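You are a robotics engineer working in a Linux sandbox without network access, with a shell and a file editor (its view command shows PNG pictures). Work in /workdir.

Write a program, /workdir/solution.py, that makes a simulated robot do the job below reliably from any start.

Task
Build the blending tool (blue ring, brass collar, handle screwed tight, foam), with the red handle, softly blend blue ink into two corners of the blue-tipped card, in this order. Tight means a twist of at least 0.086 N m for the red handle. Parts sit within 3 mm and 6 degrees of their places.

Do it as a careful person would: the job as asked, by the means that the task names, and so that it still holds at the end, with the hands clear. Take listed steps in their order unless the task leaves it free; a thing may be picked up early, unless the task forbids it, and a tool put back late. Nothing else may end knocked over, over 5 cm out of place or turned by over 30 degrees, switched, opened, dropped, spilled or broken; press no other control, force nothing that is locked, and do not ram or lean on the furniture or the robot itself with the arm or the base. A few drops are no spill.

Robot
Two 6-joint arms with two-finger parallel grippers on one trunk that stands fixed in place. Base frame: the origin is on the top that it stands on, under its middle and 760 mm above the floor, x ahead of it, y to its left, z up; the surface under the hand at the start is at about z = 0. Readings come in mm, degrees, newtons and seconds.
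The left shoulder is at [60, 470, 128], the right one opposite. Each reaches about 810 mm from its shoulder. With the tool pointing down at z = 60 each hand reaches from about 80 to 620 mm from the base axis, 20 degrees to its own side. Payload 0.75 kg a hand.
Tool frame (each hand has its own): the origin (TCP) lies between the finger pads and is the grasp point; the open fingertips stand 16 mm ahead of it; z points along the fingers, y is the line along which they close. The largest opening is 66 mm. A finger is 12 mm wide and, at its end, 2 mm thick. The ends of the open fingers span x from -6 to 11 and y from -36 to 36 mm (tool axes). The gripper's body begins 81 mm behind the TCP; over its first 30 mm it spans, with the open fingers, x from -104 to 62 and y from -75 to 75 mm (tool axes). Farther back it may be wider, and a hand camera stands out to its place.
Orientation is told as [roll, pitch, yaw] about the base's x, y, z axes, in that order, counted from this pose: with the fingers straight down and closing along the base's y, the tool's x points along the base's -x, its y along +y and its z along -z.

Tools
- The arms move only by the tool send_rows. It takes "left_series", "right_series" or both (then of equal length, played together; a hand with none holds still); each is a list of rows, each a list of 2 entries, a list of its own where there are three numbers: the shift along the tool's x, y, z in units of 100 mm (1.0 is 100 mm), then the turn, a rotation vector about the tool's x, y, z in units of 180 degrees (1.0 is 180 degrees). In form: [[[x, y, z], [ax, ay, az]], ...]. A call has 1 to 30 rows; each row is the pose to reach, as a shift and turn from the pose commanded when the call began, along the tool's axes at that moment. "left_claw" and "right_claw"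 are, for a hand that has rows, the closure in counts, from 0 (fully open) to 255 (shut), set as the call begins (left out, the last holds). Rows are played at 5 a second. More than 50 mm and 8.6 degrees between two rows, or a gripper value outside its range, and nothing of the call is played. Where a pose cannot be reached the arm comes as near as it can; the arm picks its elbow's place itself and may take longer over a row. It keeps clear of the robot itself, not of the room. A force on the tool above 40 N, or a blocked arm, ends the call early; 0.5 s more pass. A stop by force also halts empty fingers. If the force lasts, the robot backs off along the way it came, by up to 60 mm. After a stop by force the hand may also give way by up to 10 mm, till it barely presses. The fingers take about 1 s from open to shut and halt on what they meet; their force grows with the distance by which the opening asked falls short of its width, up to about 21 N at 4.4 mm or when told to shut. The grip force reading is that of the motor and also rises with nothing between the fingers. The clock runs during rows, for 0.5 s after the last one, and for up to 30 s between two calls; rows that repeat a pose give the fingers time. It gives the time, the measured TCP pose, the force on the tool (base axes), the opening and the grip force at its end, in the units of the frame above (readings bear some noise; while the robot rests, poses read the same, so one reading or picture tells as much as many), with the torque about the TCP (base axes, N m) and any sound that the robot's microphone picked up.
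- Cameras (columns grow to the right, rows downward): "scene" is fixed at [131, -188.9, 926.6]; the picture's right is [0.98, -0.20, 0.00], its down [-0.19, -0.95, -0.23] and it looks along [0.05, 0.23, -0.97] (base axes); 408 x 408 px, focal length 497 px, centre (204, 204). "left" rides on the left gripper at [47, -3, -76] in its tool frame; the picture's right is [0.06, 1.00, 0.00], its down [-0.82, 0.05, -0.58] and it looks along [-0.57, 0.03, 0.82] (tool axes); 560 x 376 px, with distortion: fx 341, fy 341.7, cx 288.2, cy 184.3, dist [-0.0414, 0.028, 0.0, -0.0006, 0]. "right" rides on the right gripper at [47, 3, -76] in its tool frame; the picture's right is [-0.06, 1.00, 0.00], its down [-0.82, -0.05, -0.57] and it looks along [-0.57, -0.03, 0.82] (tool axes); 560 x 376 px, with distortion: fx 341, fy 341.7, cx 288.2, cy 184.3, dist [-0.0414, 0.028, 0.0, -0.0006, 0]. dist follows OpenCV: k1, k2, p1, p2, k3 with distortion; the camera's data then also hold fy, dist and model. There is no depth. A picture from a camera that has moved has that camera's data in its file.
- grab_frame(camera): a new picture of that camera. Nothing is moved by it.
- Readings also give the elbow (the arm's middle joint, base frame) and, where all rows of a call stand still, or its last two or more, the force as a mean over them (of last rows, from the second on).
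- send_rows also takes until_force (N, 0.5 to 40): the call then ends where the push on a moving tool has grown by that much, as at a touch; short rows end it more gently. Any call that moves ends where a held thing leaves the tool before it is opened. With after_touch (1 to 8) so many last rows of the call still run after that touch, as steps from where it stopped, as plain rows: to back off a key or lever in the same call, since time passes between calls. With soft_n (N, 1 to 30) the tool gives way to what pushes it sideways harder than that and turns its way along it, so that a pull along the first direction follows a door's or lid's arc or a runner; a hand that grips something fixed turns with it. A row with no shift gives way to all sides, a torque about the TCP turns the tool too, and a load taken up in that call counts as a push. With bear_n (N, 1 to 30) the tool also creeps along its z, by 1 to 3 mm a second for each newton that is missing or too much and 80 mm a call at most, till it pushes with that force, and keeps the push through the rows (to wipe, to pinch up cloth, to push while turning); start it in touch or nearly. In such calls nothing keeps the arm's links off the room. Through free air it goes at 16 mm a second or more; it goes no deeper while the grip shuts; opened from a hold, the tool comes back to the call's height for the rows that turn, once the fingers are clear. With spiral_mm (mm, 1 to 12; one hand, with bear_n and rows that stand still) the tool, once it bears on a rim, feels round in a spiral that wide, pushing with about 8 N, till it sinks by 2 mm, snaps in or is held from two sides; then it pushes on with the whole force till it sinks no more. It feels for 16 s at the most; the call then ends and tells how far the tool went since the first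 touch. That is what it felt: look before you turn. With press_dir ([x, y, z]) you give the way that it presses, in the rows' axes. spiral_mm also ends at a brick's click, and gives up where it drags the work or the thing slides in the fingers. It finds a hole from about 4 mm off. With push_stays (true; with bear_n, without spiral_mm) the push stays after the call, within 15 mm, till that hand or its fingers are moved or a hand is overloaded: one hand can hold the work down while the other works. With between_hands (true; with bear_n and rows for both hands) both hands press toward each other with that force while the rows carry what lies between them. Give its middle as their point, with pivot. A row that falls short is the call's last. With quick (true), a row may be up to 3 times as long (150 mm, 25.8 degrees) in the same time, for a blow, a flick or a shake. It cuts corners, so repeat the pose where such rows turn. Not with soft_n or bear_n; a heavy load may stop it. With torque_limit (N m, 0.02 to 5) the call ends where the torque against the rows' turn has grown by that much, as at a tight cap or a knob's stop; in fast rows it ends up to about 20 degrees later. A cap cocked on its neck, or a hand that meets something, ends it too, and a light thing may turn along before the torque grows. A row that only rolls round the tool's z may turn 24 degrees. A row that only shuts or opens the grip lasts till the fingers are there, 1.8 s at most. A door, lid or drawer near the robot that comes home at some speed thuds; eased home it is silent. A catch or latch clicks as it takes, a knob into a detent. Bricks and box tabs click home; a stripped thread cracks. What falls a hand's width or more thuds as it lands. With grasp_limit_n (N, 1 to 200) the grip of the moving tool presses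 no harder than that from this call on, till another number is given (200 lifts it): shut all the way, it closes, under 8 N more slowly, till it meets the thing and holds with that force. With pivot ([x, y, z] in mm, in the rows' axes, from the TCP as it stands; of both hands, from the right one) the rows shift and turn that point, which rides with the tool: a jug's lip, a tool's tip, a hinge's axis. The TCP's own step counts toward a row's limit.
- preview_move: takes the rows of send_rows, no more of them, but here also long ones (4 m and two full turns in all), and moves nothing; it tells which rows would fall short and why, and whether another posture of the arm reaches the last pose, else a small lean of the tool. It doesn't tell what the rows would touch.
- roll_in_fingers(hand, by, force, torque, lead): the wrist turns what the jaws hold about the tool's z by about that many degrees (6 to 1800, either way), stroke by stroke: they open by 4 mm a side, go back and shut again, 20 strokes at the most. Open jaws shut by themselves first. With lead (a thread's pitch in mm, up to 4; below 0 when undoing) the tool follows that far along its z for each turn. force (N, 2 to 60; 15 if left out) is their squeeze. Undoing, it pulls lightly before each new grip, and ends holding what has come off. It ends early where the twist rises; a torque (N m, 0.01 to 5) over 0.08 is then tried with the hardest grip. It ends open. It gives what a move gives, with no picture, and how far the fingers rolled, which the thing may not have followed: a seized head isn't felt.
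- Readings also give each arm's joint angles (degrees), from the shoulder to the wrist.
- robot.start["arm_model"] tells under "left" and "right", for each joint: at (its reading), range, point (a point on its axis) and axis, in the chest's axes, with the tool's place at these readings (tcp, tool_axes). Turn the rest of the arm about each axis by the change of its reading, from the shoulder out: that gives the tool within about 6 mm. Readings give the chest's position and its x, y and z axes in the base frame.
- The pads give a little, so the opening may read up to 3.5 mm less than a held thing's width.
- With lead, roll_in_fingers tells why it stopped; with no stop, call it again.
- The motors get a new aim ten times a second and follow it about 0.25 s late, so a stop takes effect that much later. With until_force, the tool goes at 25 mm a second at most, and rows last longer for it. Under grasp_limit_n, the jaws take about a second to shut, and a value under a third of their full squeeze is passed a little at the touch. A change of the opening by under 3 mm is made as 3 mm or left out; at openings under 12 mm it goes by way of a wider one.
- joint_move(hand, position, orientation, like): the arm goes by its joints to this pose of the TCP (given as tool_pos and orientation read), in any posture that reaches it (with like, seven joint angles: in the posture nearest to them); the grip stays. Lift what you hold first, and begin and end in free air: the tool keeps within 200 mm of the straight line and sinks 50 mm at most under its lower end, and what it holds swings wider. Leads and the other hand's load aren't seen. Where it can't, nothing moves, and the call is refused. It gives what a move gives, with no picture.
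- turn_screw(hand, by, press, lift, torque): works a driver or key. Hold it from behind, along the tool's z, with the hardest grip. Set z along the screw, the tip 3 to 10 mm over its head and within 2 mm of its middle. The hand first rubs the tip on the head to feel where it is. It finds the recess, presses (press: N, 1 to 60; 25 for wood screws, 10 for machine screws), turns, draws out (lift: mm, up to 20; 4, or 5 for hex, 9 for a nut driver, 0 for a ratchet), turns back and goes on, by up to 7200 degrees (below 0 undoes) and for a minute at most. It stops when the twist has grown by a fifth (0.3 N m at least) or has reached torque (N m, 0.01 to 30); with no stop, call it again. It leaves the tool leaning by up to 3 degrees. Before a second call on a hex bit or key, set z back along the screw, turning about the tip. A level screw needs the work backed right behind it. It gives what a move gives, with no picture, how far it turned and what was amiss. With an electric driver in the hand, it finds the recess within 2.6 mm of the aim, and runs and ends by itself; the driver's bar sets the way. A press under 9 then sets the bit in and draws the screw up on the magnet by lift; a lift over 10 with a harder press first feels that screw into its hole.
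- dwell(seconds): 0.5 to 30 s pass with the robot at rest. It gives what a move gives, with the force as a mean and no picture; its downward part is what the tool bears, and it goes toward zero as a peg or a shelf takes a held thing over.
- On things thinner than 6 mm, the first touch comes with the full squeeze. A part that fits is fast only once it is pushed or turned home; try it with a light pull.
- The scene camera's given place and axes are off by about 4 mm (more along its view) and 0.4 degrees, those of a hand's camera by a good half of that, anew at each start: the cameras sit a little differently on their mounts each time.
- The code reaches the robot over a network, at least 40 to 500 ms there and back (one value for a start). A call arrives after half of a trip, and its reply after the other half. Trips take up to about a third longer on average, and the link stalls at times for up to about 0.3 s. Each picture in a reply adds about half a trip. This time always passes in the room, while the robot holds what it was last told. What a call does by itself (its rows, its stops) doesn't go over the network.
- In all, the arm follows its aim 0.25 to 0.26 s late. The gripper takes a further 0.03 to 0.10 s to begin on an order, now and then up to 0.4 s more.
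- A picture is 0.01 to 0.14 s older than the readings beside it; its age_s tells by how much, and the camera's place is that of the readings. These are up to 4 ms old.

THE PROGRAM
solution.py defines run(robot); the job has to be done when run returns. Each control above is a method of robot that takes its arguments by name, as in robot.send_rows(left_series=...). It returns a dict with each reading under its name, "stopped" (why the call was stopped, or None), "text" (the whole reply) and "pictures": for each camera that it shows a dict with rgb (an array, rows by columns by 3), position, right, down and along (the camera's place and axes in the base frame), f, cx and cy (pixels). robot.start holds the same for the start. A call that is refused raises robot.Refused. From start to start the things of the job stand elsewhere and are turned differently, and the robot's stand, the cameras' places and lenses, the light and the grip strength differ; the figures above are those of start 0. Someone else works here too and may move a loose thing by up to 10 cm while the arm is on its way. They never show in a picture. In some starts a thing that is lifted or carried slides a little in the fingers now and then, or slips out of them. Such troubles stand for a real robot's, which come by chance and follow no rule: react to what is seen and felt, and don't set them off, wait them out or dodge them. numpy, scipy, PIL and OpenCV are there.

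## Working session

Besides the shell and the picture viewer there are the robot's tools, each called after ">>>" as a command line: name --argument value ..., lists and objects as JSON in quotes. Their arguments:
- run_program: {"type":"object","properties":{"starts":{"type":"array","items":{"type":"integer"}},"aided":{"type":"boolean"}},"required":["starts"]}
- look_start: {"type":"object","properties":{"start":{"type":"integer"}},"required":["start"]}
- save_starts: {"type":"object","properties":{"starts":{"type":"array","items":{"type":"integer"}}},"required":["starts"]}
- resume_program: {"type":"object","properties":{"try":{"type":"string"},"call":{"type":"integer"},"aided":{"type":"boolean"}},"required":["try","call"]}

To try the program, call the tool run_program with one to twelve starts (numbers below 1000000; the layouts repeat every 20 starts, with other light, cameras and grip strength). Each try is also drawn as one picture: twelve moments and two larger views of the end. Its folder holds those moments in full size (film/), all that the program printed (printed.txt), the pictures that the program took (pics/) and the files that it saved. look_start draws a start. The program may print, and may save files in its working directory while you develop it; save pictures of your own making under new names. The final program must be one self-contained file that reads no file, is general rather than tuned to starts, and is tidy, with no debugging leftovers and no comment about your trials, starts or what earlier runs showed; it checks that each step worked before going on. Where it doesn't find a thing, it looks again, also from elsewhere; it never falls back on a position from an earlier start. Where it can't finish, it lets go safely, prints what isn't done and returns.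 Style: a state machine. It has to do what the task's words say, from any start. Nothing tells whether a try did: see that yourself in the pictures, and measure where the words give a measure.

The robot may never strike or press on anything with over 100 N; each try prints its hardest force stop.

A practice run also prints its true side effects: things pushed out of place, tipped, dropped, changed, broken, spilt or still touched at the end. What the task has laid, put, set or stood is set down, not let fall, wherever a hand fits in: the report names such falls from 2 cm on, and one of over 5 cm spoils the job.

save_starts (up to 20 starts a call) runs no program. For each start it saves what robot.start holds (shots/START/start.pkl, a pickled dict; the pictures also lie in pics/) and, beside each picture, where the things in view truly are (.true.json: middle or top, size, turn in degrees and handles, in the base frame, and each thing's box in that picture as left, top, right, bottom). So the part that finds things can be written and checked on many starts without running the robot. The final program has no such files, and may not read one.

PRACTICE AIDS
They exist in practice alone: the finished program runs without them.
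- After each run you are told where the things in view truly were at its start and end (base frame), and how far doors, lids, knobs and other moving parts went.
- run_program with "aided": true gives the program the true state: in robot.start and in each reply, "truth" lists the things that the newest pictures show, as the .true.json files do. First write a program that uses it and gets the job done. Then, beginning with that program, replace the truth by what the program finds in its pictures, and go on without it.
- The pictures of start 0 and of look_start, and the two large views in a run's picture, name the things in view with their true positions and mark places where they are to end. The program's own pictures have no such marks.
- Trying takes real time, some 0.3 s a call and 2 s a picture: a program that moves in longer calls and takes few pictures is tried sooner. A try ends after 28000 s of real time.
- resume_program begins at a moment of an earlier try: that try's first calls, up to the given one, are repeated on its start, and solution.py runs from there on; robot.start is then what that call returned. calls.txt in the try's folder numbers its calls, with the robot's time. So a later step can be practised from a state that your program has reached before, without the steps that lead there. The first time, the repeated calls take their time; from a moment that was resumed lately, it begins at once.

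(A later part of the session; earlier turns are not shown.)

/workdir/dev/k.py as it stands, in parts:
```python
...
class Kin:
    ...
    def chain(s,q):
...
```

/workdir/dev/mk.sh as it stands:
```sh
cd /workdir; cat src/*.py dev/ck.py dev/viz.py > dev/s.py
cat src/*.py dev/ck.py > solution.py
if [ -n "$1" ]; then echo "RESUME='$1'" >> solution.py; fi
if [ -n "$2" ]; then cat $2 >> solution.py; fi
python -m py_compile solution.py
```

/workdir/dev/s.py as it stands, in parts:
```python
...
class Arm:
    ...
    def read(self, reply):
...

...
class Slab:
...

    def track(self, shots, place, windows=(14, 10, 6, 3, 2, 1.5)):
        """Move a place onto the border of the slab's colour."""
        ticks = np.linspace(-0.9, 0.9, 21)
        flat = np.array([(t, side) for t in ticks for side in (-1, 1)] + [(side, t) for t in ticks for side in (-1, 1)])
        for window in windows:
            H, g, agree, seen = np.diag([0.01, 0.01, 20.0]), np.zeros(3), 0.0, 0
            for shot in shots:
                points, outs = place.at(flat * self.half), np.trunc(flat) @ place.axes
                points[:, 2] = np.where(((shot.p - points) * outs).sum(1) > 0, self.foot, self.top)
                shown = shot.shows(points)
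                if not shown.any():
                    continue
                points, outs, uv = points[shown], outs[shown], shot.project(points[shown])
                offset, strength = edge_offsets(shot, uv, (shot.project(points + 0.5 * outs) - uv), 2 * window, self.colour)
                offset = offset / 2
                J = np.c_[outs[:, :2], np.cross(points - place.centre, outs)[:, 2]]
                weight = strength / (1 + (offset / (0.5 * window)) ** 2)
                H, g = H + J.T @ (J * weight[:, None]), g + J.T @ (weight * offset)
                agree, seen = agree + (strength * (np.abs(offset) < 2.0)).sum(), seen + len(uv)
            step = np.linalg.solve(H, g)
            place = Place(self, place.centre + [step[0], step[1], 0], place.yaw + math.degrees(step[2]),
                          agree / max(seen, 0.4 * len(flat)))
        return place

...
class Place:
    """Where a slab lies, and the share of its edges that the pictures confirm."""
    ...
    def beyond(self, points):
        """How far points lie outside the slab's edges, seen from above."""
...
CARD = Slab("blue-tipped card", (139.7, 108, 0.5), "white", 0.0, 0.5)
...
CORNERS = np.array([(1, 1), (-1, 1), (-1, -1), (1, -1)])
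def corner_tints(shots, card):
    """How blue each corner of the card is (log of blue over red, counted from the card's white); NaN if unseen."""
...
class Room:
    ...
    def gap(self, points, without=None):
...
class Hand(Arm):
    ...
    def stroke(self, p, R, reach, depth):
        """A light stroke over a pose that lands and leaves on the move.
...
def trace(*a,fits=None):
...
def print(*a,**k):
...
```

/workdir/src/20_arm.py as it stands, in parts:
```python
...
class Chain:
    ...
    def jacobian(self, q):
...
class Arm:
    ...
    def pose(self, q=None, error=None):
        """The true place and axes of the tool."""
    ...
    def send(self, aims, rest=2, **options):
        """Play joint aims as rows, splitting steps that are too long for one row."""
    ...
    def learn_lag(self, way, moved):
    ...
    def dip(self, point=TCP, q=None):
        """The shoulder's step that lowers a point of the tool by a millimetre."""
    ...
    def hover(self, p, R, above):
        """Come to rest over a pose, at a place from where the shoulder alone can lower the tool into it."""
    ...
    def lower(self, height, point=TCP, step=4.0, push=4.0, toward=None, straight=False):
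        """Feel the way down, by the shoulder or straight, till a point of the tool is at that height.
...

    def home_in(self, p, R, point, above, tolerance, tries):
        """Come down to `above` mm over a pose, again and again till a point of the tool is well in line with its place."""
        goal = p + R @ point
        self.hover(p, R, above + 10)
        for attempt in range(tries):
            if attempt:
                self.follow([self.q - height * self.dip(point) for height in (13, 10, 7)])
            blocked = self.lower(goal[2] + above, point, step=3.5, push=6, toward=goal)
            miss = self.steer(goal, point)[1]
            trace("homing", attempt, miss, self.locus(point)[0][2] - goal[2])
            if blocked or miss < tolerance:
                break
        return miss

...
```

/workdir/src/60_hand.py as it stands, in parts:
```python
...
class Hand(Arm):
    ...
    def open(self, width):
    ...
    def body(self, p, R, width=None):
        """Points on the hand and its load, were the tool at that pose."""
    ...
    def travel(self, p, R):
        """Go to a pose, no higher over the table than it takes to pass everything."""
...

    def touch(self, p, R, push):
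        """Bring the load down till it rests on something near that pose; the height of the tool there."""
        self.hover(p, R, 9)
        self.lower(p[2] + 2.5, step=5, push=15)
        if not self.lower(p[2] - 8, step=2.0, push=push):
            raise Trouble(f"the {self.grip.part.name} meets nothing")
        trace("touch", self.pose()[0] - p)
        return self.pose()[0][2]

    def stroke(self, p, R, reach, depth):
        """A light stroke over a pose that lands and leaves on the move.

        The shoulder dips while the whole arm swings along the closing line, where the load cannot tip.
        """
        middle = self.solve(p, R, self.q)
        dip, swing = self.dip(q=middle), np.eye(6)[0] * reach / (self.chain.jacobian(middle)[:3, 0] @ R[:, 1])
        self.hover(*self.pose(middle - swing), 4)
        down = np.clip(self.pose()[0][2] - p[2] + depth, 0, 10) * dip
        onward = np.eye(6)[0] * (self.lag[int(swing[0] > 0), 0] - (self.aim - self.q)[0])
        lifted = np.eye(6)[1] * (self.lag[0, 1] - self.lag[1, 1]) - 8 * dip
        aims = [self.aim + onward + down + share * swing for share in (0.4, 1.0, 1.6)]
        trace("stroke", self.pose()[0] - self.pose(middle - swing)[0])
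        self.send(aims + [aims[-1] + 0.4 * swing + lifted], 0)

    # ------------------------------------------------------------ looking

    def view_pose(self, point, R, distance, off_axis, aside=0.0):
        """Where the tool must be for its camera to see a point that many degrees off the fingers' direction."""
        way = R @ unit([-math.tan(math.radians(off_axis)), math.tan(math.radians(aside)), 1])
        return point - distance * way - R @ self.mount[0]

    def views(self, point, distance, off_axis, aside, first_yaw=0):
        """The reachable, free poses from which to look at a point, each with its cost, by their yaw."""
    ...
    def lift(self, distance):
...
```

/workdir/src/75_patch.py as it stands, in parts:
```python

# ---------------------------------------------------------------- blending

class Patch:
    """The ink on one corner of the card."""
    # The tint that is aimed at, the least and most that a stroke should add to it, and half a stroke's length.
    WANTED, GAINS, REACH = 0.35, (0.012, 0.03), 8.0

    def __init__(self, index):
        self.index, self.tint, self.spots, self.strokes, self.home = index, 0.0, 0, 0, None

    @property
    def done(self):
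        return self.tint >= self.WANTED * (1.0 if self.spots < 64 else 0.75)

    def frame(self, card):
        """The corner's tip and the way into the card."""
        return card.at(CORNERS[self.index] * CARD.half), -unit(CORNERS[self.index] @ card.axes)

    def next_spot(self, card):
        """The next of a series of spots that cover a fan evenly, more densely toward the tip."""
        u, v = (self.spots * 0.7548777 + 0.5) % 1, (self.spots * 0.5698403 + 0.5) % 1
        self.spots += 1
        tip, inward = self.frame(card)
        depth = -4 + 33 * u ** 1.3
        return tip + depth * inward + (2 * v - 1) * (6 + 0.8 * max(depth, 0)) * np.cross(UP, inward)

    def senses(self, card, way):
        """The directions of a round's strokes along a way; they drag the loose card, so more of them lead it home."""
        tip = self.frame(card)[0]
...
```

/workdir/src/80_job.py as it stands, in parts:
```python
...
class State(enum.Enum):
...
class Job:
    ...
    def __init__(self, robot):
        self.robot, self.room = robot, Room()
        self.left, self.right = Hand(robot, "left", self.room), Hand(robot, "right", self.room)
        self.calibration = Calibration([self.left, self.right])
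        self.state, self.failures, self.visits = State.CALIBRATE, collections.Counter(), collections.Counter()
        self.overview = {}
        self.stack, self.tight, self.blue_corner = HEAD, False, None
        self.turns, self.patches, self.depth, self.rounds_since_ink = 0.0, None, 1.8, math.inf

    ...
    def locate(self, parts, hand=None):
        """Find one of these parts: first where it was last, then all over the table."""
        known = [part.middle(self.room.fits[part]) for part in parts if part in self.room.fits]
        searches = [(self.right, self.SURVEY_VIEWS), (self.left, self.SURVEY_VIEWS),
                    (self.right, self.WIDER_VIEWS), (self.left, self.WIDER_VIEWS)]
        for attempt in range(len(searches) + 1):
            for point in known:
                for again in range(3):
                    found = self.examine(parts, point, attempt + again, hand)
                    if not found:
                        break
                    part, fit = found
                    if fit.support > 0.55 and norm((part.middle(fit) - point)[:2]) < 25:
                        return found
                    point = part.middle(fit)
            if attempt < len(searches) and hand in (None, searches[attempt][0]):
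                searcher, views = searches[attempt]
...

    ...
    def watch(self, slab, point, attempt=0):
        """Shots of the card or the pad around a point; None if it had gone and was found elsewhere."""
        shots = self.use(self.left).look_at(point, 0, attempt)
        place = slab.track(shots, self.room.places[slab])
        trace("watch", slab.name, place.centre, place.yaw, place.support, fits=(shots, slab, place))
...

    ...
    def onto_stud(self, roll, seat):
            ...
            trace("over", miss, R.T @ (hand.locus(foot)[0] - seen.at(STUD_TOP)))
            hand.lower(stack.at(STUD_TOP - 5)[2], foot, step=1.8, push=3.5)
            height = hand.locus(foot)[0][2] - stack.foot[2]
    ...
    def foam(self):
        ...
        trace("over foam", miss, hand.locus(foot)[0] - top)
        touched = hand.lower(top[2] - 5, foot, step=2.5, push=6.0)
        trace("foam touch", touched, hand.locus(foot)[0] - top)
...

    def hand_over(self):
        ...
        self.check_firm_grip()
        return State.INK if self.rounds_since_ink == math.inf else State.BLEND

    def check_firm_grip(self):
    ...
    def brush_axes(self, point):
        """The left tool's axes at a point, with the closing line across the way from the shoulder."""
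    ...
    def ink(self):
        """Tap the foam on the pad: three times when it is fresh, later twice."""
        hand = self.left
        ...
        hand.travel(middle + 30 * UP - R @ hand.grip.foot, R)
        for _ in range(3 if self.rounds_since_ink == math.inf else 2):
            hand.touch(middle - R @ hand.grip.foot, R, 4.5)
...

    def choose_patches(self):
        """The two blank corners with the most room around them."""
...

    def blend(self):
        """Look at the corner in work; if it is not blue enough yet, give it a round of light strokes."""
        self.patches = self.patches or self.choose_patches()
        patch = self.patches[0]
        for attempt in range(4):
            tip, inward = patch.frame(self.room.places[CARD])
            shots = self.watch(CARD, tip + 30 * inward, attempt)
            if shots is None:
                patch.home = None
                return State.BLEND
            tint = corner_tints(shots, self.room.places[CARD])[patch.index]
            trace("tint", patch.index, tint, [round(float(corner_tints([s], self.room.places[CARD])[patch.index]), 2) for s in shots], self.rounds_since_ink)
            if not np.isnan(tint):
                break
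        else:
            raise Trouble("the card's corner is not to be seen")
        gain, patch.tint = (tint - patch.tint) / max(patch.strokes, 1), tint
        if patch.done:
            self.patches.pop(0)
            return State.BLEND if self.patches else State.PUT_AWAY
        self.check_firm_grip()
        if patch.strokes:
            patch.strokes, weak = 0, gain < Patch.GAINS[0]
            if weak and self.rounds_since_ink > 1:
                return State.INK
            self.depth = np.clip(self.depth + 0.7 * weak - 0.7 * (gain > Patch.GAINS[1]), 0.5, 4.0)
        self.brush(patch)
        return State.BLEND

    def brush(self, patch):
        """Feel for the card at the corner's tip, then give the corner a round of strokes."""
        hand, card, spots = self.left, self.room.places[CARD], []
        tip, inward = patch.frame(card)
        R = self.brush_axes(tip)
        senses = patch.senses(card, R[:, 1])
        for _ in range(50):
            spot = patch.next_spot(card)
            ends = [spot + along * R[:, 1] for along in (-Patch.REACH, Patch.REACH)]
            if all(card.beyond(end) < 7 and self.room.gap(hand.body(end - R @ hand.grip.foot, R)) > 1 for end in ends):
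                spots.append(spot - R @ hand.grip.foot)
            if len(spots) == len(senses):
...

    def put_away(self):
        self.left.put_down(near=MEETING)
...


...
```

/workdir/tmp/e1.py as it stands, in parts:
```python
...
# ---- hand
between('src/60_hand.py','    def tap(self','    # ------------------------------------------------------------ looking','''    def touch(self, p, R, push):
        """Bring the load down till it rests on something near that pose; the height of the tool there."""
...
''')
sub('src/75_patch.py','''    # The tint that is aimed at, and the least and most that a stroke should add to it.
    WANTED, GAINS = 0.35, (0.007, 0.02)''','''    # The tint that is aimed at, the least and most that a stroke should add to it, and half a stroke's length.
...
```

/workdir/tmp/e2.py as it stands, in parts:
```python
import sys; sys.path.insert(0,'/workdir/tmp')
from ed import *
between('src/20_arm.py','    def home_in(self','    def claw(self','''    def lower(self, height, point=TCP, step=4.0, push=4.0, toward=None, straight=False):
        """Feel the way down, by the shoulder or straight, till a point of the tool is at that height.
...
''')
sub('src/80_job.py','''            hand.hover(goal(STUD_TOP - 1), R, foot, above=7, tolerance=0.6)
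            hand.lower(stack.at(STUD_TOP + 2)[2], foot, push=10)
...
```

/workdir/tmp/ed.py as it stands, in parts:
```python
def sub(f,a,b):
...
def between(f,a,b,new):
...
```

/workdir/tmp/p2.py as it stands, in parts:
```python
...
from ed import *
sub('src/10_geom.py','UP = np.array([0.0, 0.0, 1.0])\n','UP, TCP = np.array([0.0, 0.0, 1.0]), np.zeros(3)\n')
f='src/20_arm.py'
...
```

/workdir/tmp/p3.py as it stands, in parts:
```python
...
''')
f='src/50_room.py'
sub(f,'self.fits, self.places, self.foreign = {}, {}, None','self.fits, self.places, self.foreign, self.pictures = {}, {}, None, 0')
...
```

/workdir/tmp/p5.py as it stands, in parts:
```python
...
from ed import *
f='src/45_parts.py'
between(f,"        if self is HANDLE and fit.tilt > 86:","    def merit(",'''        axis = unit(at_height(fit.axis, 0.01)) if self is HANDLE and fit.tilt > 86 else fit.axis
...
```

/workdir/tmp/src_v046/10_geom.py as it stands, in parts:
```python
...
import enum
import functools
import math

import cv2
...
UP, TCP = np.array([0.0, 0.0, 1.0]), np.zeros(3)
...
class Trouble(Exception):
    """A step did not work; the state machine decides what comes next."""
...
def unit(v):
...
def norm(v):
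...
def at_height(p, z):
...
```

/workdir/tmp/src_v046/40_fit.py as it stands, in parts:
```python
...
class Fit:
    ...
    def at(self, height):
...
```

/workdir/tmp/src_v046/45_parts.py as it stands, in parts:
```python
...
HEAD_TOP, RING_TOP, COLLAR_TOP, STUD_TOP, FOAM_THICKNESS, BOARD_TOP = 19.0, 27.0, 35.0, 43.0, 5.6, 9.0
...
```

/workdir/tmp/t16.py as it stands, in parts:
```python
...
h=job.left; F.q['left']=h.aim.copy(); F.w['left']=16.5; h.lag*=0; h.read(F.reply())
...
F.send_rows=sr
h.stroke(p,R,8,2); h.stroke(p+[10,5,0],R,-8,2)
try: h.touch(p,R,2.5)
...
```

```bash
cd /workdir && cat tmp/ed.py && cat > tmp/e49.py <<'EOF'
import sys; sys.path.insert(0,'/workdir/tmp')
from ed import *
A,H,P,J,PA='src/20_arm.py','src/60_hand.py','src/75_patch.py','src/80_job.py','src/45_parts.py'
sub(A,'''    def home_in(self''','''    def rise(self, height):
        """Raise the tool by the shoulder alone till it is at that height."""
        for _ in range(5):
            short, before = height - self.pose()[0][2], self.q
            if short < 0:
                return
            aim = self.aim.copy()
            aim[1] = min(aim[1], self.q[1] + self.lag[0, 1])
            self.send([aim - (short + 3) * self.dip()], 1)
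            self.learn_lag(-np.eye(6)[1], self.q - before)

    def home_in(self''')
between(H,'    def touch(self','    # ------------------------------------------------------------ looking','''    def touch(self, p, R, push):
        """Let the load rest for a moment on something near that pose; the height of the tool there."""
        self.hover(p, R, 10)
        self.lower(p[2] + 2.5, step=5, push=15)
        if not self.lower(p[2] - 8, step=2.0, push=push):
            raise Trouble(f"the {self.grip.part.name} meets nothing")
        trace("touch", self.pose()[0] - p)
        level = self.pose()[0][2]
        self.rise(level + 8)
        return level

    def rub(self, p, R, reach, depth):
        """Rub lightly about a pose, to and fro, so that a loose card ends where it lay.

        The shoulder dips, and the whole arm swings along the closing line, where the load cannot tip.
        """
        self.hover(p, R, 6)
        down = self.aim + np.clip(self.pose()[0][2] - p[2] + depth, 0, 14) * self.dip()
        swing = reach / (self.chain.jacobian(self.q)[:3, 0] @ R[:, 1])
        angles = self.q[0] + swing * np.array([0, 0.7, 1, 0.7, 0, -0.7, -1, -0.7, 0])
        aims = [down] + [np.r_[angle + self.lag[int(angle > last), 0], down[1:]] for last, angle in zip(angles, angles[1:])]
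        lifted = aims[-1] + np.eye(6)[1] * (self.lag[0, 1] - self.lag[1, 1]) - 13 * self.dip()
        trace("rub", self.pose()[0] - p)
        self.send(aims + [aims[-1], lifted], 0)
        trace("rub end", self.pose()[0] - p)
        self.rise(p[2] + 5)

''')
open(P,'w').write('''

# ---------------------------------------------------------------- blending

class Patch:
    """The ink on one corner of the card."""
    # The tint that is aimed at, the least and most that a rub should add to it, and how far a rub goes to each side.
    WANTED, GAINS, REACH = 0.40, (0.012, 0.028), 6.0

    def __init__(self, index):
        self.index, self.tint, self.spots, self.new_rubs = index, 0.0, 0, 0

    @property
    def done(self):
        return self.tint >= self.WANTED * (0.93 if self.spots < 64 else 0.7)

    def frame(self, card):
        """The corner's tip and the way into the card."""
        return card.at(CORNERS[self.index] * CARD.half), -unit(CORNERS[self.index] @ card.axes)

    def next_spot(self, card):
        """The next of a series of spots that cover a fan, more densely toward the tip."""
        u, v = (self.spots * 0.7548777 + 0.5) % 1, (self.spots * 0.5698403 + 0.5) % 1
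        self.spots += 1
        tip, inward = self.frame(card)
        depth = -3 + 29 * u ** 1.7
        return tip + depth * inward + (2 * v - 1) * (7 + 0.9 * depth) * np.cross(UP, inward)
''')
sub(J,'self.turns, self.patches, self.depth, self.rounds_since_ink = 0.0, None, 1.8, math.inf',
      'self.turns, self.patches, self.rounds_since_ink = 0.0, None, None\n        self.depth, self.gain = 1.5, 0.045')
sub(J,'return State.INK if self.rounds_since_ink == math.inf else State.BLEND','return State.INK if self.rounds_since_ink is None else State.BLEND')
sub(J,'"""Tap the foam on the pad: three times when it is fresh, later twice."""','"""Tap the foam on the pad three times."""')
sub(J,'range(3 if self.rounds_since_ink == math.inf else 2)','range(3)')
between(J,'    def blend(self','    def put_away(self','''    def blend(self):
        """Look at the corner in work; if it is not blue enough yet, give it a round of light rubs."""
        self.patches = self.patches or self.choose_patches()
        patch = self.patches[0]
        for attempt in range(4):
            tip, inward = patch.frame(self.room.places[CARD])
            shots = self.watch(CARD, tip + 30 * inward, attempt)
            if shots is None:
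                return State.BLEND
            tint = corner_tints(shots, self.room.places[CARD])[patch.index]
            trace("tint", patch.index, tint, [round(float(corner_tints([s], self.room.places[CARD])[patch.index]), 2) for s in shots], self.rounds_since_ink)
            if not np.isnan(tint):
                break
        else:
            raise Trouble("the card's corner is not to be seen")
        if patch.new_rubs:
            self.gain = (tint - patch.tint) / patch.new_rubs
            self.depth = np.clip(self.depth + 0.6 * (self.gain < Patch.GAINS[0]) - 0.6 * (self.gain > Patch.GAINS[1]), 0.3, 4.0)
        patch.tint, patch.new_rubs = tint, 0
        if patch.done:
            self.patches.pop(0)
            self.rounds_since_ink = None
            return State.INK if self.patches else State.PUT_AWAY
        if self.gain < Patch.GAINS[0] and self.rounds_since_ink > 1:
            return State.INK
        self.check_firm_grip()
        self.brush(patch, int(np.clip((Patch.WANTED - tint) / max(self.gain, 0.01) + 1, 4, 12)))
        return State.BLEND

    def brush(self, patch, count):
        """Feel for the card at the corner's tip, then rub that many spots of the corner."""
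        hand, card = self.left, self.room.places[CARD]
        tip, inward = patch.frame(card)
        R = self.brush_axes(tip)
        poses = (patch.next_spot(card) - R @ hand.grip.foot for _ in range(4 * count))
        free = (p for p in poses if all(self.room.gap(hand.body(p + way * R[:, 1], R)) > 1 for way in (-Patch.REACH, Patch.REACH)))
        spots = list(itertools.islice(free, count))
        if not spots:
            raise Trouble("there is no room to rub the card's corner")
        first = min(spots, key=lambda p: norm(p + R @ hand.grip.foot - tip))
        hand.travel(first + 30 * UP, R)
        level = hand.touch(first, R, 2.5)
        trace("brush", self.depth, self.gain, len(spots))
        self.rounds_since_ink += 1
        for p in spots:
            hand.rub(at_height(p, level), R, Patch.REACH * (-1) ** patch.new_rubs, self.depth)
            patch.new_rubs += 1
        hand.lift(25)

''')
sub('src/10_geom.py','import functools\n','import functools\nimport itertools\n')
sub(J,'place = slab.track(shots, self.room.places[slab])','place = max((slab.track(shots, self.room.places[slab], reach) for reach in (14, 30)), key=lambda found: found.support)')
sub(PA,'''def track(self, shots, place, windows=(14, 10, 6, 3, 2, 1.5)):
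        """Move a place onto the border of the slab's colour."""''','''def track(self, shots, place, reach=14):
        """Move a place onto the border of the slab's colour, which lies within `reach` mm."""''')
sub(PA,'''for t in ticks])
        for window in windows:''','''for t in ticks])
        for window in [size for size in (30, 25, 20, 14, 10, 6, 3, 2, 1.5) if size <= reach]:''')
sub(J,'hand.lower(stack.at(STUD_TOP - 5)[2], foot, step=1.8, push=3.5)','hand.lower(stack.at(STUD_TOP - 5)[2], foot, step=1.8, push=3.5, toward=stack.at(STUD_TOP))')
sub(J,'hand.lower(top[2] - 5, foot, step=2.5, push=6.0)','hand.lower(top[2] - 5, foot, step=2.5, push=6.0, toward=top)')
EOF
python tmp/e49.py && sh dev/mk.sh && grep -n "\.track(" src/*.py && grep -n "def edge_offsets" -A28 src/40_fit.py
```

```text
def sub(f,a,b):
    f='/workdir/'+f; s=open(f).read(); assert s.count(a)==1,(f,a,s.count(a)); open(f,'w').write(s.replace(a,b))
def between(f,a,b,new):
    f='/workdir/'+f; s=open(f).read(); assert s.count(a)==1,(f,a,s.count(a)); i=s.index(a); j=s.index(b,i+1) if b else len(s); open(f,'w').write(s[:i]+new+s[j:])Traceback (most recent call last):
  File "/workdir/tmp/e49.py", line 129, in <module>
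    sub(PA,'''def track(self, shots, place, windows=(14, 10, 6, 3, 2, 1.5)):
    ~~~^^^^^^^^^^^^^^^^^^^^^^^^^^^^^^^^^^^^^^^^^^^^^^^^^^^^^^^^^^^^^^^^^^^^^
            """Move a place onto the border of the slab's colour."""''','''def track(self, shots, place, reach=14):
            ^^^^^^^^^^^^^^^^^^^^^^^^^^^^^^^^^^^^^^^^^^^^^^^^^^^^^^^^^^^^^^^^^^^^^^^^^^^^^^^^^^^^^^^^^^^^^^^^^^^^^^^
            """Move a place onto the border of the slab's colour, which lies within `reach` mm."""''')
            ^^^^^^^^^^^^^^^^^^^^^^^^^^^^^^^^^^^^^^^^^^^^^^^^^^^^^^^^^^^^^^^^^^^^^^^^^^^^^^^^^^^^^^^^^^
  File "/workdir/tmp/ed.py", line 2, in sub
    f='/workdir/'+f; s=open(f).read(); assert s.count(a)==1,(f,a,s.count(a)); open(f,'w').write(s.replace(a,b))
                                              ^^^^^^^^^^^^^
AssertionError: ('/workdir/src/45_parts.py', 'def track(self, shots, place, windows=(14, 10, 6, 3, 2, 1.5)):\n        """Move a place onto the border of the slab\'s colour."""', 0)
```

```bash
cd /workdir && python - <<'EOF'
s=open('tmp/e49.py').read()
head=s[:s.index("sub(A,'''    def home_in")].replace("src/45_parts.py","src/50_room.py")
exec(head+s[s.index("sub(PA,'''def track"):])
EOF
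sh dev/mk.sh && grep -n "\.track(" src/*.py && cat src/40_fit.py
```

```text
src/50_room.py:45:                place = self.track(shots, place)
src/80_job.py:175:        place = max((slab.track(shots, self.room.places[slab], reach) for reach in (14, 30)), key=lambda found: found.support)

# ---------------------------------------------------------------- fitting turned parts to pictures

# Brightness, red over green and green over blue, as logarithms and counted from the table's.
COLOURS = {"table": ((-0.75, 0.31), (-0.16, 0.45), (-0.25, 0.17)), "felt": ((-0.3, 0.6), (-0.5, -0.31), (-0.19, -0.02)),
           "blue": ((-0.8, 1.0), (-0.65, -0.15), (-1.3, -0.42)), "brass": ((-1.2, 1.2), (-0.25, 0.25), (0.3, 1.6)),
           "wood": ((0.27, 0.95), (-0.15, 0.02), (-0.01, 0.2)), "red": ((-1.2, 0.6), (0.5, 2.0), (-0.4, 0.2)),
           "grey": ((-0.8, -0.05), (-0.3, -0.15), (-0.32, -0.15)), "black": ((-2.5, -0.35), (-0.4, -0.1), (-0.45, -0.09)),
           "white": ((0.6, 2.0), (-0.45, -0.1), (-0.8, -0.04))}
FINGER = ((17.5, (-4.5, 9.5), (-0.5, 3.5)), (-8, (-14, 15), (0, 16)), (-35, (-25, 20), (0, 28)), (-55, (-25, 20), (0, 36)))


class Shape:
    """A turned part: its outline from foot to top, and the circles that show as edges, as (height, radius)."""

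    def __init__(self, outline, rims):
        self.outline, self.rims = np.array(outline, float), rims
        self.radius, self.height = self.outline[:, 1].max(), self.outline[-1, 0]

    def pierced(self, points, ways, axis):
        """Which rays, from points counted from the foot, run through the part."""
        spots = points[:, None] + np.geomspace(1.0, 90.0, 22)[:, None] * ways[:, None]
        h = spots @ axis
        r = np.sqrt(np.maximum((spots ** 2).sum(-1) - h * h, 0))
        below, above = (np.interp(h + d, *self.outline.T, left=0, right=0) for d in (-0.15, 0.15))
        return (r < np.minimum(below, above) - 0.2).any(1)

    def contour(self, fit, eye, silhouette=False):
        """Points of the edges seen from the eye, the way each runs, and the way out of the part."""
        axis, view = fit.axis, eye - fit.foot
        across = view - (view @ axis) * axis
        reach = max(norm(across), 1e-6)
        e1 = across / reach if reach > 1e-6 else unit(np.cross(axis, [0.6, 0.8, 0]))
        e2 = np.cross(axis, e1)
        points, runs, outs = [], [], []

        def circle(count):
            phi = (np.arange(count) + 0.5) * 2 * math.pi / count
            return np.outer(np.cos(phi), e1) + np.outer(np.sin(phi), e2)

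        for height, radius in self.rims:
            radial = circle(36 if radius > 5 else 12)
            points.append(height * axis + radius * radial)
            runs.append(np.cross(axis, radial))
            outs.append(radial + (axis if height > self.outline[0, 0] else -axis))
        below = None
        for (h0, r0), (h1, r1) in zip(self.outline[:-1], self.outline[1:]):
            length = math.hypot(h1 - h0, r1 - r0) + 1e-9
            n_radial, n_axial = (h1 - h0) / length, (r0 - r1) / length
            if below and n_axial > below[1] and (h0, r0) not in self.rims:
                radial = circle(24)
                corner = h0 * axis + r0 * radial
                facing = [((view - corner) * (a * radial + b * axis)).sum(1) > 0 for a, b in (below, (n_radial, n_axial))]
                edge = facing[0] != facing[1]
                points.append(corner[edge])
                runs.append(np.cross(axis, radial[edge]))
                outs.append(radial[edge])
            below = n_radial, n_axial
            count = max(1, round(length / 2.5)) if n_radial > 0.1 else 0
            for t in (np.arange(count) + 0.5) / max(count, 1):
                h, r = h0 + t * (h1 - h0), r0 + t * (r1 - r0)
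                cos = (r * n_radial - n_axial * (view @ axis - h)) / (n_radial * reach)
                if abs(cos) < 0.98:
                    radial = cos * e1 + np.outer([1, -1], math.sqrt(1 - cos * cos) * e2)
                    normal = n_radial * radial + n_axial * axis
                    points.append(h * axis + r * radial)
                    runs.append(np.cross(normal, (view - points[-1]) / norm(view)))
                    outs.append(normal)
        points, runs, outs = np.concatenate(points), np.concatenate(runs), np.concatenate(outs)
        ways = (view - points) / np.linalg.norm(view - points, axis=1, keepdims=True)
        seen = ~self.pierced(points, ways, axis)
        if silhouette:
            seen &= ~self.pierced(points, -ways, axis)
        return fit.foot + points[seen], runs[seen], outs[seen]

    def skin(self, fit, margin=0.0):
        """Points all over the part's surface."""
        across = unit(np.cross(fit.axis, [0.6, 0.8, 0.001]))
        radial = np.array([turn(fit.axis * k * math.pi / 6) @ across for k in range(12)])
        return np.concatenate([fit.at(h) + (r + margin) * radial for h, r in self.outline])

    def distance(self, fit, points):
        """The least distance of the points from the part, below 0 if one lies inside."""
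        d = points - fit.foot
        h = d @ fit.axis
        r = np.sqrt(np.maximum((d * d).sum(1) - h * h, 0))
        return min(gap_of(r - max(r0, r1), np.maximum(h0 - h, h - h1)).min()
                   for (h0, r0), (h1, r1) in zip(self.outline[:-1], self.outline[1:]) if h1 > h0)

    def raised(self, height):
        return Shape(self.outline + [height, 0], [(h + height, r) for h, r in self.rims])

    def under(self, other, seat):
        """The shape of this part with another one sitting on it at the height `seat`."""
        top = seat + other.height
        outline = [p for p in self.outline if p[0] < seat] + [(seat, self.outline[self.outline[:, 0] == seat, 1].max())]
        outline += list(other.raised(seat).outline)
        if self.height > top:
            outline += [(top, np.interp(top, *self.outline.T))] + [p for p in self.outline if p[0] > top]
        return Shape(outline, self.rims + other.raised(seat).rims)


def washer(radius, height, hole=0.0):
    holes = [(0, hole), (height, hole)] if hole else []
    return Shape([(0, radius), (height, radius)], [(0, radius), (height, radius)] + holes)


class Shot(Camera):
    """A hand camera's picture; knows which of its pixels the fingers hide."""

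    def __init__(self, picture, arm, q, width):
        super().__init__(picture, *arm.camera_pose(q))
        self.tool, self.width = arm.pose(q), width
        self.prepare()

    def prepare(self):
        self.image = blur(self.rgb.astype(np.float32), 0.7)
        self.colour = (log_colour(self.image) - table_colour(self.rgb)).astype(np.float32)
        self.free = np.ones(self.rgb.shape[:2], np.float32)
        self.maps = {}
        p, R = self.tool
        for side in (-1, 1):
            self.hide([p + R @ (x, side * (self.width / 2 + y), z) for z, xs, ys in FINGER for x in xs for y in ys])

    def hide(self, points):
        outline = cv2.convexHull(self.project(points).astype(np.int32))
        cv2.fillConvexPoly(self.free, outline, 0)
        cv2.polylines(self.free, [outline], True, 0, 5)

    def unmasked(self):
        shot = copy.copy(self)
        shot.free = np.ones_like(self.free)
        return shot

    def shows(self, points):
        uv = self.project(np.atleast_2d(points))
        return self.inside(uv, 3) & (sample(self.free, uv) > 0.5)

    def likeness(self, colour):
        """For each pixel, from 0 to 1, how well it has that colour."""
        if colour not in self.maps:
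            low, high = np.float32(COLOURS[colour]).T
            inside = np.minimum(self.colour - low, high - self.colour) / np.float32([0.2, 0.06, 0.08])
            self.maps[colour] = np.clip(0.5 + inside, 0, 1).min(-1)
            if colour == "red":
                self.maps[colour] = np.clip((self.image[..., 0] - self.image[..., 1]) / (0.45 * self.image.sum(-1) + 5), 0, 1)
        return self.maps[colour]


class Fit:
    """Where a part lies: the middle of its foot, its axis, and the share of its edges that the pictures confirm."""

    def __init__(self, foot, axis=UP, support=0.0):
        self.foot, self.axis, self.support = np.array(foot, float), unit(axis), support

    def at(self, height):
        return self.foot + height * self.axis

    @property
    def tilt(self):
        return angle_between(self.axis, UP * (1 if self.axis[2] >= 0 else -1))


def outline_in(shot, shape, fit, silhouette):
    """The contour's points, their pixels, and the way out of the part in the picture."""
    points, runs, outs = shape.contour(fit, shot.p, silhouette)
    uv = shot.project(points)
    along = shot.project(points + 0.1 * runs) - uv
    normal = np.stack([along[:, 1], -along[:, 0]], -1) / (np.linalg.norm(along, axis=1, keepdims=True) + 1e-9)
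    return points, uv, normal * np.where(((shot.project(points + 0.1 * outs) - uv) * normal).sum(1) < 0, -1, 1)[:, None]


def edge_offsets(shot, uv, normal, window, colour):
    """How many pixels off each contour point the picture's edge lies, and how clear that edge is."""
    steps = np.arange(-window - 1.5, window + 1.6, 0.5)
    lines = uv[:, None] + steps[:, None] * normal[:, None]
    if colour:
        profile = sample(shot.likeness(colour), lines)
        slope = np.maximum(profile[:, :-2] - profile[:, 2:], 0) / 0.1
    else:
        profile = sample(shot.image, lines)
        slope = np.linalg.norm(profile[:, 2:] - profile[:, :-2], axis=-1) / (6 + 0.01 * profile[:, 1:-1].sum(-1))
    slope *= sample(shot.free, lines)[:, 1:-1]
    steps = steps[1:-1]
    peaks = (slope[:, 1:-1] >= slope[:, :-2]) & (slope[:, 1:-1] > slope[:, 2:])
    best = 1 + np.argmax(peaks * np.sqrt(slope[:, 1:-1]) * np.exp(-0.7 * (steps[1:-1] / window) ** 2), axis=1)
    k = np.arange(len(best))
    offset = steps[best] + 0.5 * np.clip(peak_offset(slope[k, best - 1], slope[k, best], slope[k, best + 1]), -1, 1)
    return offset, np.clip(slope[k, best] - 0.3, 0, 1) * peaks[k, best - 1]


def refine(sights, fit, windows, spread):
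    """Move a fit onto what several sights show, each a shot, a shape, and a colour to follow (None: all edges).

    `windows` are the search widths of the rounds (mm); `spread` is how far the fit may stray
    from the start: sideways and in height (mm), and in tilt (degrees).
    """
    start, fit = fit, Fit(fit.foot, fit.axis)
    prior = 1 / np.array([spread[0], spread[0], spread[1]] + [math.radians(spread[2])] * 3) ** 2
    for window in windows:
        H = np.diag(prior)
        g = prior * np.r_[start.foot - fit.foot, np.cross(fit.axis, start.axis)]
        agree, seen, total = 0.0, 0, 0
        for shot, shape, colour in sights:
            points, uv, normal = outline_in(shot, shape, fit, bool(colour))
            shown = shot.shows(points)
            seen, total = seen + shown.sum(), total + len(points)
            if not shown.any():
                continue
            points, uv, normal = points[shown], uv[shown], normal[shown]
            pixels = max(2.0, window * shot.scale(fit.foot))
            offset, strength = edge_offsets(shot, uv, normal, pixels, colour)
            shift = np.stack([((shot.project(points + 0.1 * e) - uv) * normal).sum(1) * 10 for e in np.eye(3)], -1)
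            J = np.c_[shift, np.cross(points - fit.foot, shift)]
            weight = strength / (1 + (offset / (0.35 * pixels)) ** 2) / max(1.0, 0.3 * pixels) ** 2
            H, g = H + J.T @ (J * weight[:, None]), g + J.T @ (weight * offset)
            agree += (strength * np.exp(-0.5 * (offset / (0.5 + 0.25 * shot.scale(fit.foot))) ** 2)).sum()
        step = np.linalg.solve(H, g)
        fit = Fit(fit.foot + step[:3], turn(step[3:]) @ fit.axis, agree / max(seen, 0.5 * total, 1))
    return fit


def best_fit(sights, starts, spread):
    """The best of the fits that grow from several starts."""
    fits = [refine(sights, start, (2, 1.5, 1, 0.7, 0.5), spread) for start in starts]
    return max(fits, key=lambda fit: fit.support)


def scan(shots, shape, fit, reach, colour=None):
    """Slide a fit sideways, by up to `reach` mm, to where its contour lies best on the pictures' edges."""
    step = 2.0 if colour else 1.0
    ticks = np.arange(-(reach // step), reach // step + 1) * step
    shifts = np.array([(x, y, 0.0) for x in ticks for y in ticks if math.hypot(x, y) <= reach])
    score = np.zeros(len(shifts))
    for shot in shots:
        points, _, normal = outline_in(shot, shape, fit, bool(colour))
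        spots = shot.project(points + shifts[:, None])
        if colour:
            inner, outer = (sample(shot.likeness(colour), spots + side * 2 * shot.scale(fit.foot) * normal) for side in (-1, 1))
            slope = inner - outer
        else:
            inner, outer = (sample(shot.image, spots + side * 1.2 * normal) for side in (-1, 1))
            slope = np.linalg.norm(outer - inner, axis=-1) / (12 + 0.02 * (outer + inner).sum(-1))
        score += (np.minimum(slope, 1) * sample(shot.free, spots) * shot.inside(spots, 2)).mean(1) / len(shots)
    return Fit(fit.foot + shifts[np.argmax(score)], fit.axis, score.max())
Traceback (most recent call last):
  File "<stdin>", line 3, in <module>
  File "<string>", line 7, in <module>
  File "/workdir/tmp/ed.py", line 2, in sub
    f='/workdir/'+f; s=open(f).read(); assert s.count(a)==1,(f,a,s.count(a)); open(f,'w').write(s.replace(a,b))
                                              ^^^^^^^^^^^^^
AssertionError: ('/workdir/src/50_room.py', 'for t in ticks])\n        for window in windows:', 0)
```

```bash
cd /workdir && python - <<'EOF'
import sys; sys.path.insert(0,'tmp')
from ed import *
J='src/80_job.py'
sub('src/50_room.py','''        for window in windows:''','''        for window in [size for size in (30, 25, 20, 14, 10, 6, 3, 2, 1.5) if size <= reach]:''')
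sub(J,'hand.lower(stack.at(STUD_TOP - 5)[2], foot, step=1.8, push=3.5)','hand.lower(stack.at(STUD_TOP - 5)[2], foot, step=1.8, push=3.5, toward=stack.at(STUD_TOP))')
sub(J,'hand.lower(top[2] - 5, foot, step=2.5, push=6.0)','hand.lower(top[2] - 5, foot, step=2.5, push=6.0, toward=top)')
s=open('tmp/t16.py').read().replace("h.stroke(p,R,8,2); h.stroke(p+[10,5,0],R,-8,2)","h.rub(p,R,6,1.5); h.rub(p+[10,5,0],R,-6,1.5)")
open('tmp/t16.py','w').write(s)
EOF
sh dev/mk.sh && python tmp/t16.py 2>&1 | cut -c1-260 | head -24
cat > tmp/t18.py <<'EOF'
import sys; sys.path.insert(0,'/workdir/dev')
from s import *
card=Place(CARD,np.zeros(3),0); P=Patch(0); tip,inw=P.frame(card)
S=np.array([P.next_spot(card) for _ in range(22)])
print('beyond',card.beyond(S).round(0))
def cov(x): return np.mean([np.linalg.norm(S+[0,a,0]-x,axis=1)<15.4 for a in (-3,0,3)])
print('diag',[(s,round(cov(tip+s*inw),2)) for s in (2,6,12,17,22,27,33,40)])
print('edge',[(s,round(cov(tip-[s,2,0]),2),round(cov(tip-[2,s,0]),2)) for s in (6,12,17,22,27,33,40,48)])
EOF
python tmp/t18.py
```

```text
homing 0 0.06 2.41
0.059078051791039865
[[-1.9, -0.0, -7.0], [-3.1, -0.0, -11.8], [-2.4, -0.0, -8.8], [-1.5, -0.0, -5.8], [-1.5, -0.0, -5.8], [-1.5, -0.0, -5.8]]
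rub [ 0.54 -0.86  6.19]
[[0.6, -0.0, 1.9], [0.6, 4.2, 1.9], [0.7, 6.0, 1.9], [0.6, 4.2, 1.9], [0.6, 0.0, 1.9], [0.6, -4.2, 2.0], [0.7, -6.0, 2.0], [0.7, -4.2, 2.0], [0.6, 0.0, 1.9], [0.6, 0.0, 1.9], [-3.0, -0.0, -11.1]]
rub end [ 0.97 -1.49 11.51]
[[-3.7, 5.6, -11.5], [-4.4, 11.2, -11.8], [-3.6, 11.2, -8.7], [-2.8, 11.1, -5.7], [-2.8, 11.1, -5.7], [-2.8, 11.1, -5.7]]
rub [ 0.57 -0.82  6.16]
[[-0.6, 11.1, 1.9], [-0.7, 6.9, 2.0], [-0.7, 5.1, 2.0], [-0.7, 6.9, 2.0], [-0.6, 11.1, 1.9], [-0.5, 15.3, 1.9], [-0.4, 17.2, 1.9], [-0.5, 15.4, 1.9], [-0.6, 11.1, 1.9], [-0.6, 11.1, 1.9], [-4.2, 11.2, -11.1]]
rub end [ 1.01 -1.44 11.51]
[[-4.2, 5.6, -13.5], [-4.2, -0.0, -15.8], [-3.4, -0.0, -12.8], [-2.6, -0.0, -9.7], [-2.6, -0.0, -9.7], [-2.6, -0.0, -9.7]]
[[-1.3, 0.0, -4.7], [-1.3, 0.0, -4.7]]
[[-0.7, 0.0, -2.6], [-0.7, 0.0, -2.6]]
[[-0.1, 0.0, -0.6], [-0.1, 0.0, -0.6]]
[[0.5, 0.0, 1.4], [0.5, 0.0, 1.4]]
[[1.1, 0.0, 3.4], [1.1, 0.0, 3.4]]
[[1.7, 0.0, 5.4], [1.7, 0.0, 5.4]]
[[2.3, 0.0, 7.4], [2.3, 0.0, 7.4]]
[[2.6, 0.0, 8.5], [2.6, 0.0, 8.5]]
the tool with the foam meets nothing
beyond [ -4.   4.   3.  -2.   0.   1.   5. -11.   3.   1.   4.  -4.  -2.   4.   3.   2.  -4.   3.   4.  -7.   2.  -1.]
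diag [(2, 0.79), (6, 0.89), (12, 0.83), (17, 0.5), (22, 0.24), (27, 0.11), (33, 0.03), (40, 0.0)]
edge [(6, 0.88, 0.83), (12, 0.7, 0.67), (17, 0.47, 0.38), (22, 0.26, 0.21), (27, 0.17, 0.09), (33, 0.12, 0.03), (40, 0.05, 0.0), (48, 0.0, 0.0)]
```

```bash
cd /workdir && sed -i 's/depth = -3 + 29 \* u \*\* 1.7/depth = -3 + 35 * u ** 1.5/' src/75_patch.py && sh dev/mk.sh && python tmp/t18.py
```

```text
beyond [ -7.   4.   3.  -4.  -1.   0.   5. -15.   3.  -0.   4.  -5.  -4.   3.   2.   1.  -6.   2.   3. -10.   1.  -3.]
diag [(2, 0.68), (6, 0.74), (12, 0.71), (17, 0.52), (22, 0.32), (27, 0.18), (33, 0.08), (40, 0.0)]
edge [(6, 0.73, 0.73), (12, 0.65, 0.65), (17, 0.47, 0.44), (22, 0.29, 0.26), (27, 0.23, 0.14), (33, 0.15, 0.08), (40, 0.08, 0.03), (48, 0.05, 0.0)]
```

>>> run_program --starts '[51,56]' --aided true

```text
start 51: the program ran to its end; ended at 2032 s after 1118 calls; force stops 0; side effects: kit collar is still touched; picture: runs/049_start51/film.png
truly, at the start (base frame, mm): wooden head middle [367.0, -35.0, 22.0], turned -168.0 degrees; blue ring middle [195.0, -126.0, 10.0], turned -139.0 degrees; brass collar middle [267.0, -160.0, 9.0], turned 155.0 degrees; fresh foam disc middle [282.0, -72.0, 12.0], turned -90.0 degrees; red handle middle [281.0, 11.0, 9.0], turned 125.0 degrees; white card with a blue corner middle [289.0, 227.0, 1.0], its own corners [[220.0, 281.0, 0.0], [219.0, 173.0, 0.0], [359.0, 172.0, 0.0], [359.0, 280.0, 0.0]], 100% lying open; blue foam pad middle [342.0, 149.0, 19.0], turned -84.0 degrees; blending tool for blue ink middle [303.0, 144.0, 13.0], turned -84.0 degrees; black ink pad lid middle [504.0, 85.0, 12.0], turned -106.0 degrees; black ink pad middle [504.0, 85.0, 8.0], turned -106.0 degrees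; rubber roller middle [335.0, -220.0, 16.0], turned to 1.8 degrees (shut 0.0, open 360.0); heat tool switch middle [355.0, -336.0, 55.0], turned to -12.0 degrees (shut -12.0, open 12.0); ink roller middle [267.0, -220.0, 7.0], turned -90.0 degrees; teal ink pad lid middle [500.0, 210.0, 12.0], turned -87.0 degrees; teal ink pad middle [500.0, 210.0, 8.0], turned -87.0 degrees; blending parts board middle [256.0, -98.0, 9.0], turned 90.0 degrees
truly, at the end (base frame, mm): wooden head middle [274.0, 358.0, 84.0], turned -89.0 degrees; blue ring middle [275.0, 358.0, 86.0], turned -47.0 degrees; brass collar middle [275.0, 358.0, 94.0], turned 137.0 degrees; fresh foam disc middle [275.0, 356.0, 60.0], turned -68.0 degrees; red handle middle [273.0, 359.0, 126.0], turned 152.0 degrees; white card with a blue corner middle [282.0, 222.0, 1.0], its own corners [[214.0, 279.0, 0.0], [210.0, 171.0, 0.0], [349.0, 166.0, 0.0], [354.0, 273.0, 0.0]], 100% lying open; blue ink pad middle [270.0, 358.0, 8.0], turned -56.0 degrees; blue ink pad lid middle [357.0, 405.0, 7.0], turned -62.0 degrees; embosser lever middle [267.0, -540.0, 115.0], turned to -0.0 degrees (shut 0.0, open 33.0); blending tool for blue ink middle [303.0, 144.0, 13.0], turned -84.0 degrees; blue foam pad middle [342.0, 149.0, 19.0], turned -84.0 degrees; blank white card middle [275.0, 575.0, 1.0], its own corners [[203.0, 625.0, 0.0], [208.0, 517.0, 0.0], [348.0, 525.0, 0.0], [342.0, 633.0, 0.0]], 100% lying open; yellow ink pad lid middle [504.0, 332.0, 12.0], turned -97.0 degrees; yellow ink pad middle [504.0, 332.0, 8.0], turned -97.0 degrees; embosser die middle [310.0, -540.0, 23.0], slid to -0.0 (shut 0.0, open 8.0); red ink pad lid middle [500.0, 455.0, 12.0], turned -79.0 degrees
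truly, parts that move: rubber roller turns from 0 (shut) to 360 (open) degrees: 1.8 at the start, 1.8 to 1.8 on the way, 1.8 at the end; heat tool switch turns from -12 (shut) to 12 (open) degrees: -12 at the start, -12 to -12 on the way, -12 at the end; mister trigger turns from 0 (shut) to 22 (open) degrees: -0 at the start, -0 to -0 on the way, -0 at the end; embosser lever turns from 0 (shut) to 33 (open) degrees: -0 at the start, -0 to -0 on the way, -0 at the end; embosser die slides from 0 (shut) to 8 (open) mm: -0 at the start, -0 to -0 on the way, -0 at the end
Trouble with standing the handle up: the red handle does not go over the stud
Trouble with standing the handle up: the red handle does not go over the stud
Trouble with standing the handle up: the red handle does not go over the stud

start 56: the program ran to its end; ended at 1365 s after 807 calls; force stops 0; side effects: none; picture: runs/049_start56/film.png
truly, at the start (base frame, mm): wooden head middle [176.0, -42.0, 22.0], turned -136.0 degrees; blue ring middle [338.0, -121.0, 4.0], turned -27.0 degrees; brass collar middle [240.0, -219.0, 9.0], turned 7.0 degrees; fresh foam disc middle [241.0, -128.0, 12.0], turned -83.0 degrees; red handle middle [262.0, -66.0, 9.0], turned -84.0 degrees; white card with a blue corner middle [289.0, 177.0, 1.0], its own corners [[220.0, 231.0, 0.0], [219.0, 123.0, 0.0], [359.0, 122.0, 0.0], [359.0, 230.0, 0.0]], 100% lying open; blue foam pad middle [342.0, 99.0, 19.0], turned -84.0 degrees; blending tool for blue ink middle [303.0, 94.0, 13.0], turned -84.0 degrees; black ink pad lid middle [504.0, 35.0, 12.0], turned -106.0 degrees; black ink pad middle [504.0, 35.0, 8.0], turned -106.0 degrees; teal ink pad lid middle [500.0, 160.0, 12.0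], turned -87.0 degrees; heat tool switch middle [355.0, -386.0, 55.0], turned to -12.0 degrees (shut -12.0, open 12.0); teal ink pad middle [500.0, 160.0, 8.0], turned -87.0 degrees; rubber stamp middle [505.0, -100.0, 12.0], turned -76.0 degrees; rubber roller middle [335.0, -270.0, 16.0], turned to 1.8 degrees (shut 0.0, open 360.0); craft heat tool middle [296.0, -385.0, 25.0], turned -90.0 degrees
truly, at the end (base frame, mm): wooden head middle [282.0, 3.0, 28.0], turned 114.0 degrees; blue ring middle [283.0, 2.0, 29.0], turned -109.0 degrees; brass collar middle [283.0, 2.0, 37.0], turned -32.0 degrees; fresh foam disc middle [283.0, 3.0, 3.0], turned -67.0 degrees; red handle middle [283.0, 3.0, 69.0], turned -60.0 degrees; white card with a blue corner middle [316.0, 196.0, 1.0], its own corners [[247.0, 252.0, 0.0], [244.0, 144.0, 0.0], [384.0, 140.0, 0.0], [387.0, 248.0, 0.0]], 100% lying open; embosser lever middle [267.0, -590.0, 115.0], turned to -0.0 degrees (shut 0.0, open 33.0); heat tool switch middle [355.0, -386.0, 55.0], turned to -12.0 degrees (shut -12.0, open 12.0); craft heat tool middle [296.0, -385.0, 25.0], turned -90.0 degrees; embosser die middle [310.0, -590.0, 23.0], slid to -0.0 (shut 0.0, open 8.0); seal embosser middle [287.0, -590.0, 43.0], turned -90.0 degrees; blue ink pad lid middle [293.0, 342.0, 7.0], turned -72.0 degrees; rubber roller middle [335.0, -270.0, 16.0], turned to 1.8 degrees (shut 0.0, open 360.0); blue ink pad middle [198.0, 312.0, 8.0], turned -67.0 degrees; red ink pad lid middle [500.0, 405.0, 12.0], turned -79.0 degrees; ink roller middle [267.0, -270.0, 7.0], turned -90.0 degrees
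truly, parts that move: heat tool switch turns from -12 (shut) to 12 (open) degrees: -12 at the start, -12 to -12 on the way, -12 at the end; rubber roller turns from 0 (shut) to 360 (open) degrees: 1.8 at the start, 1.8 to 1.8 on the way, 1.8 at the end; embosser lever turns from 0 (shut) to 33 (open) degrees: -0 at the start, -0 to -0 on the way, -0 at the end; embosser die slides from 0 (shut) to 8 (open) mm: -0 at the start, -0 to -0 on the way, -0 at the end
Trouble with passing the tool to the left hand: the tool has slid in the fingers
The job is done.
```

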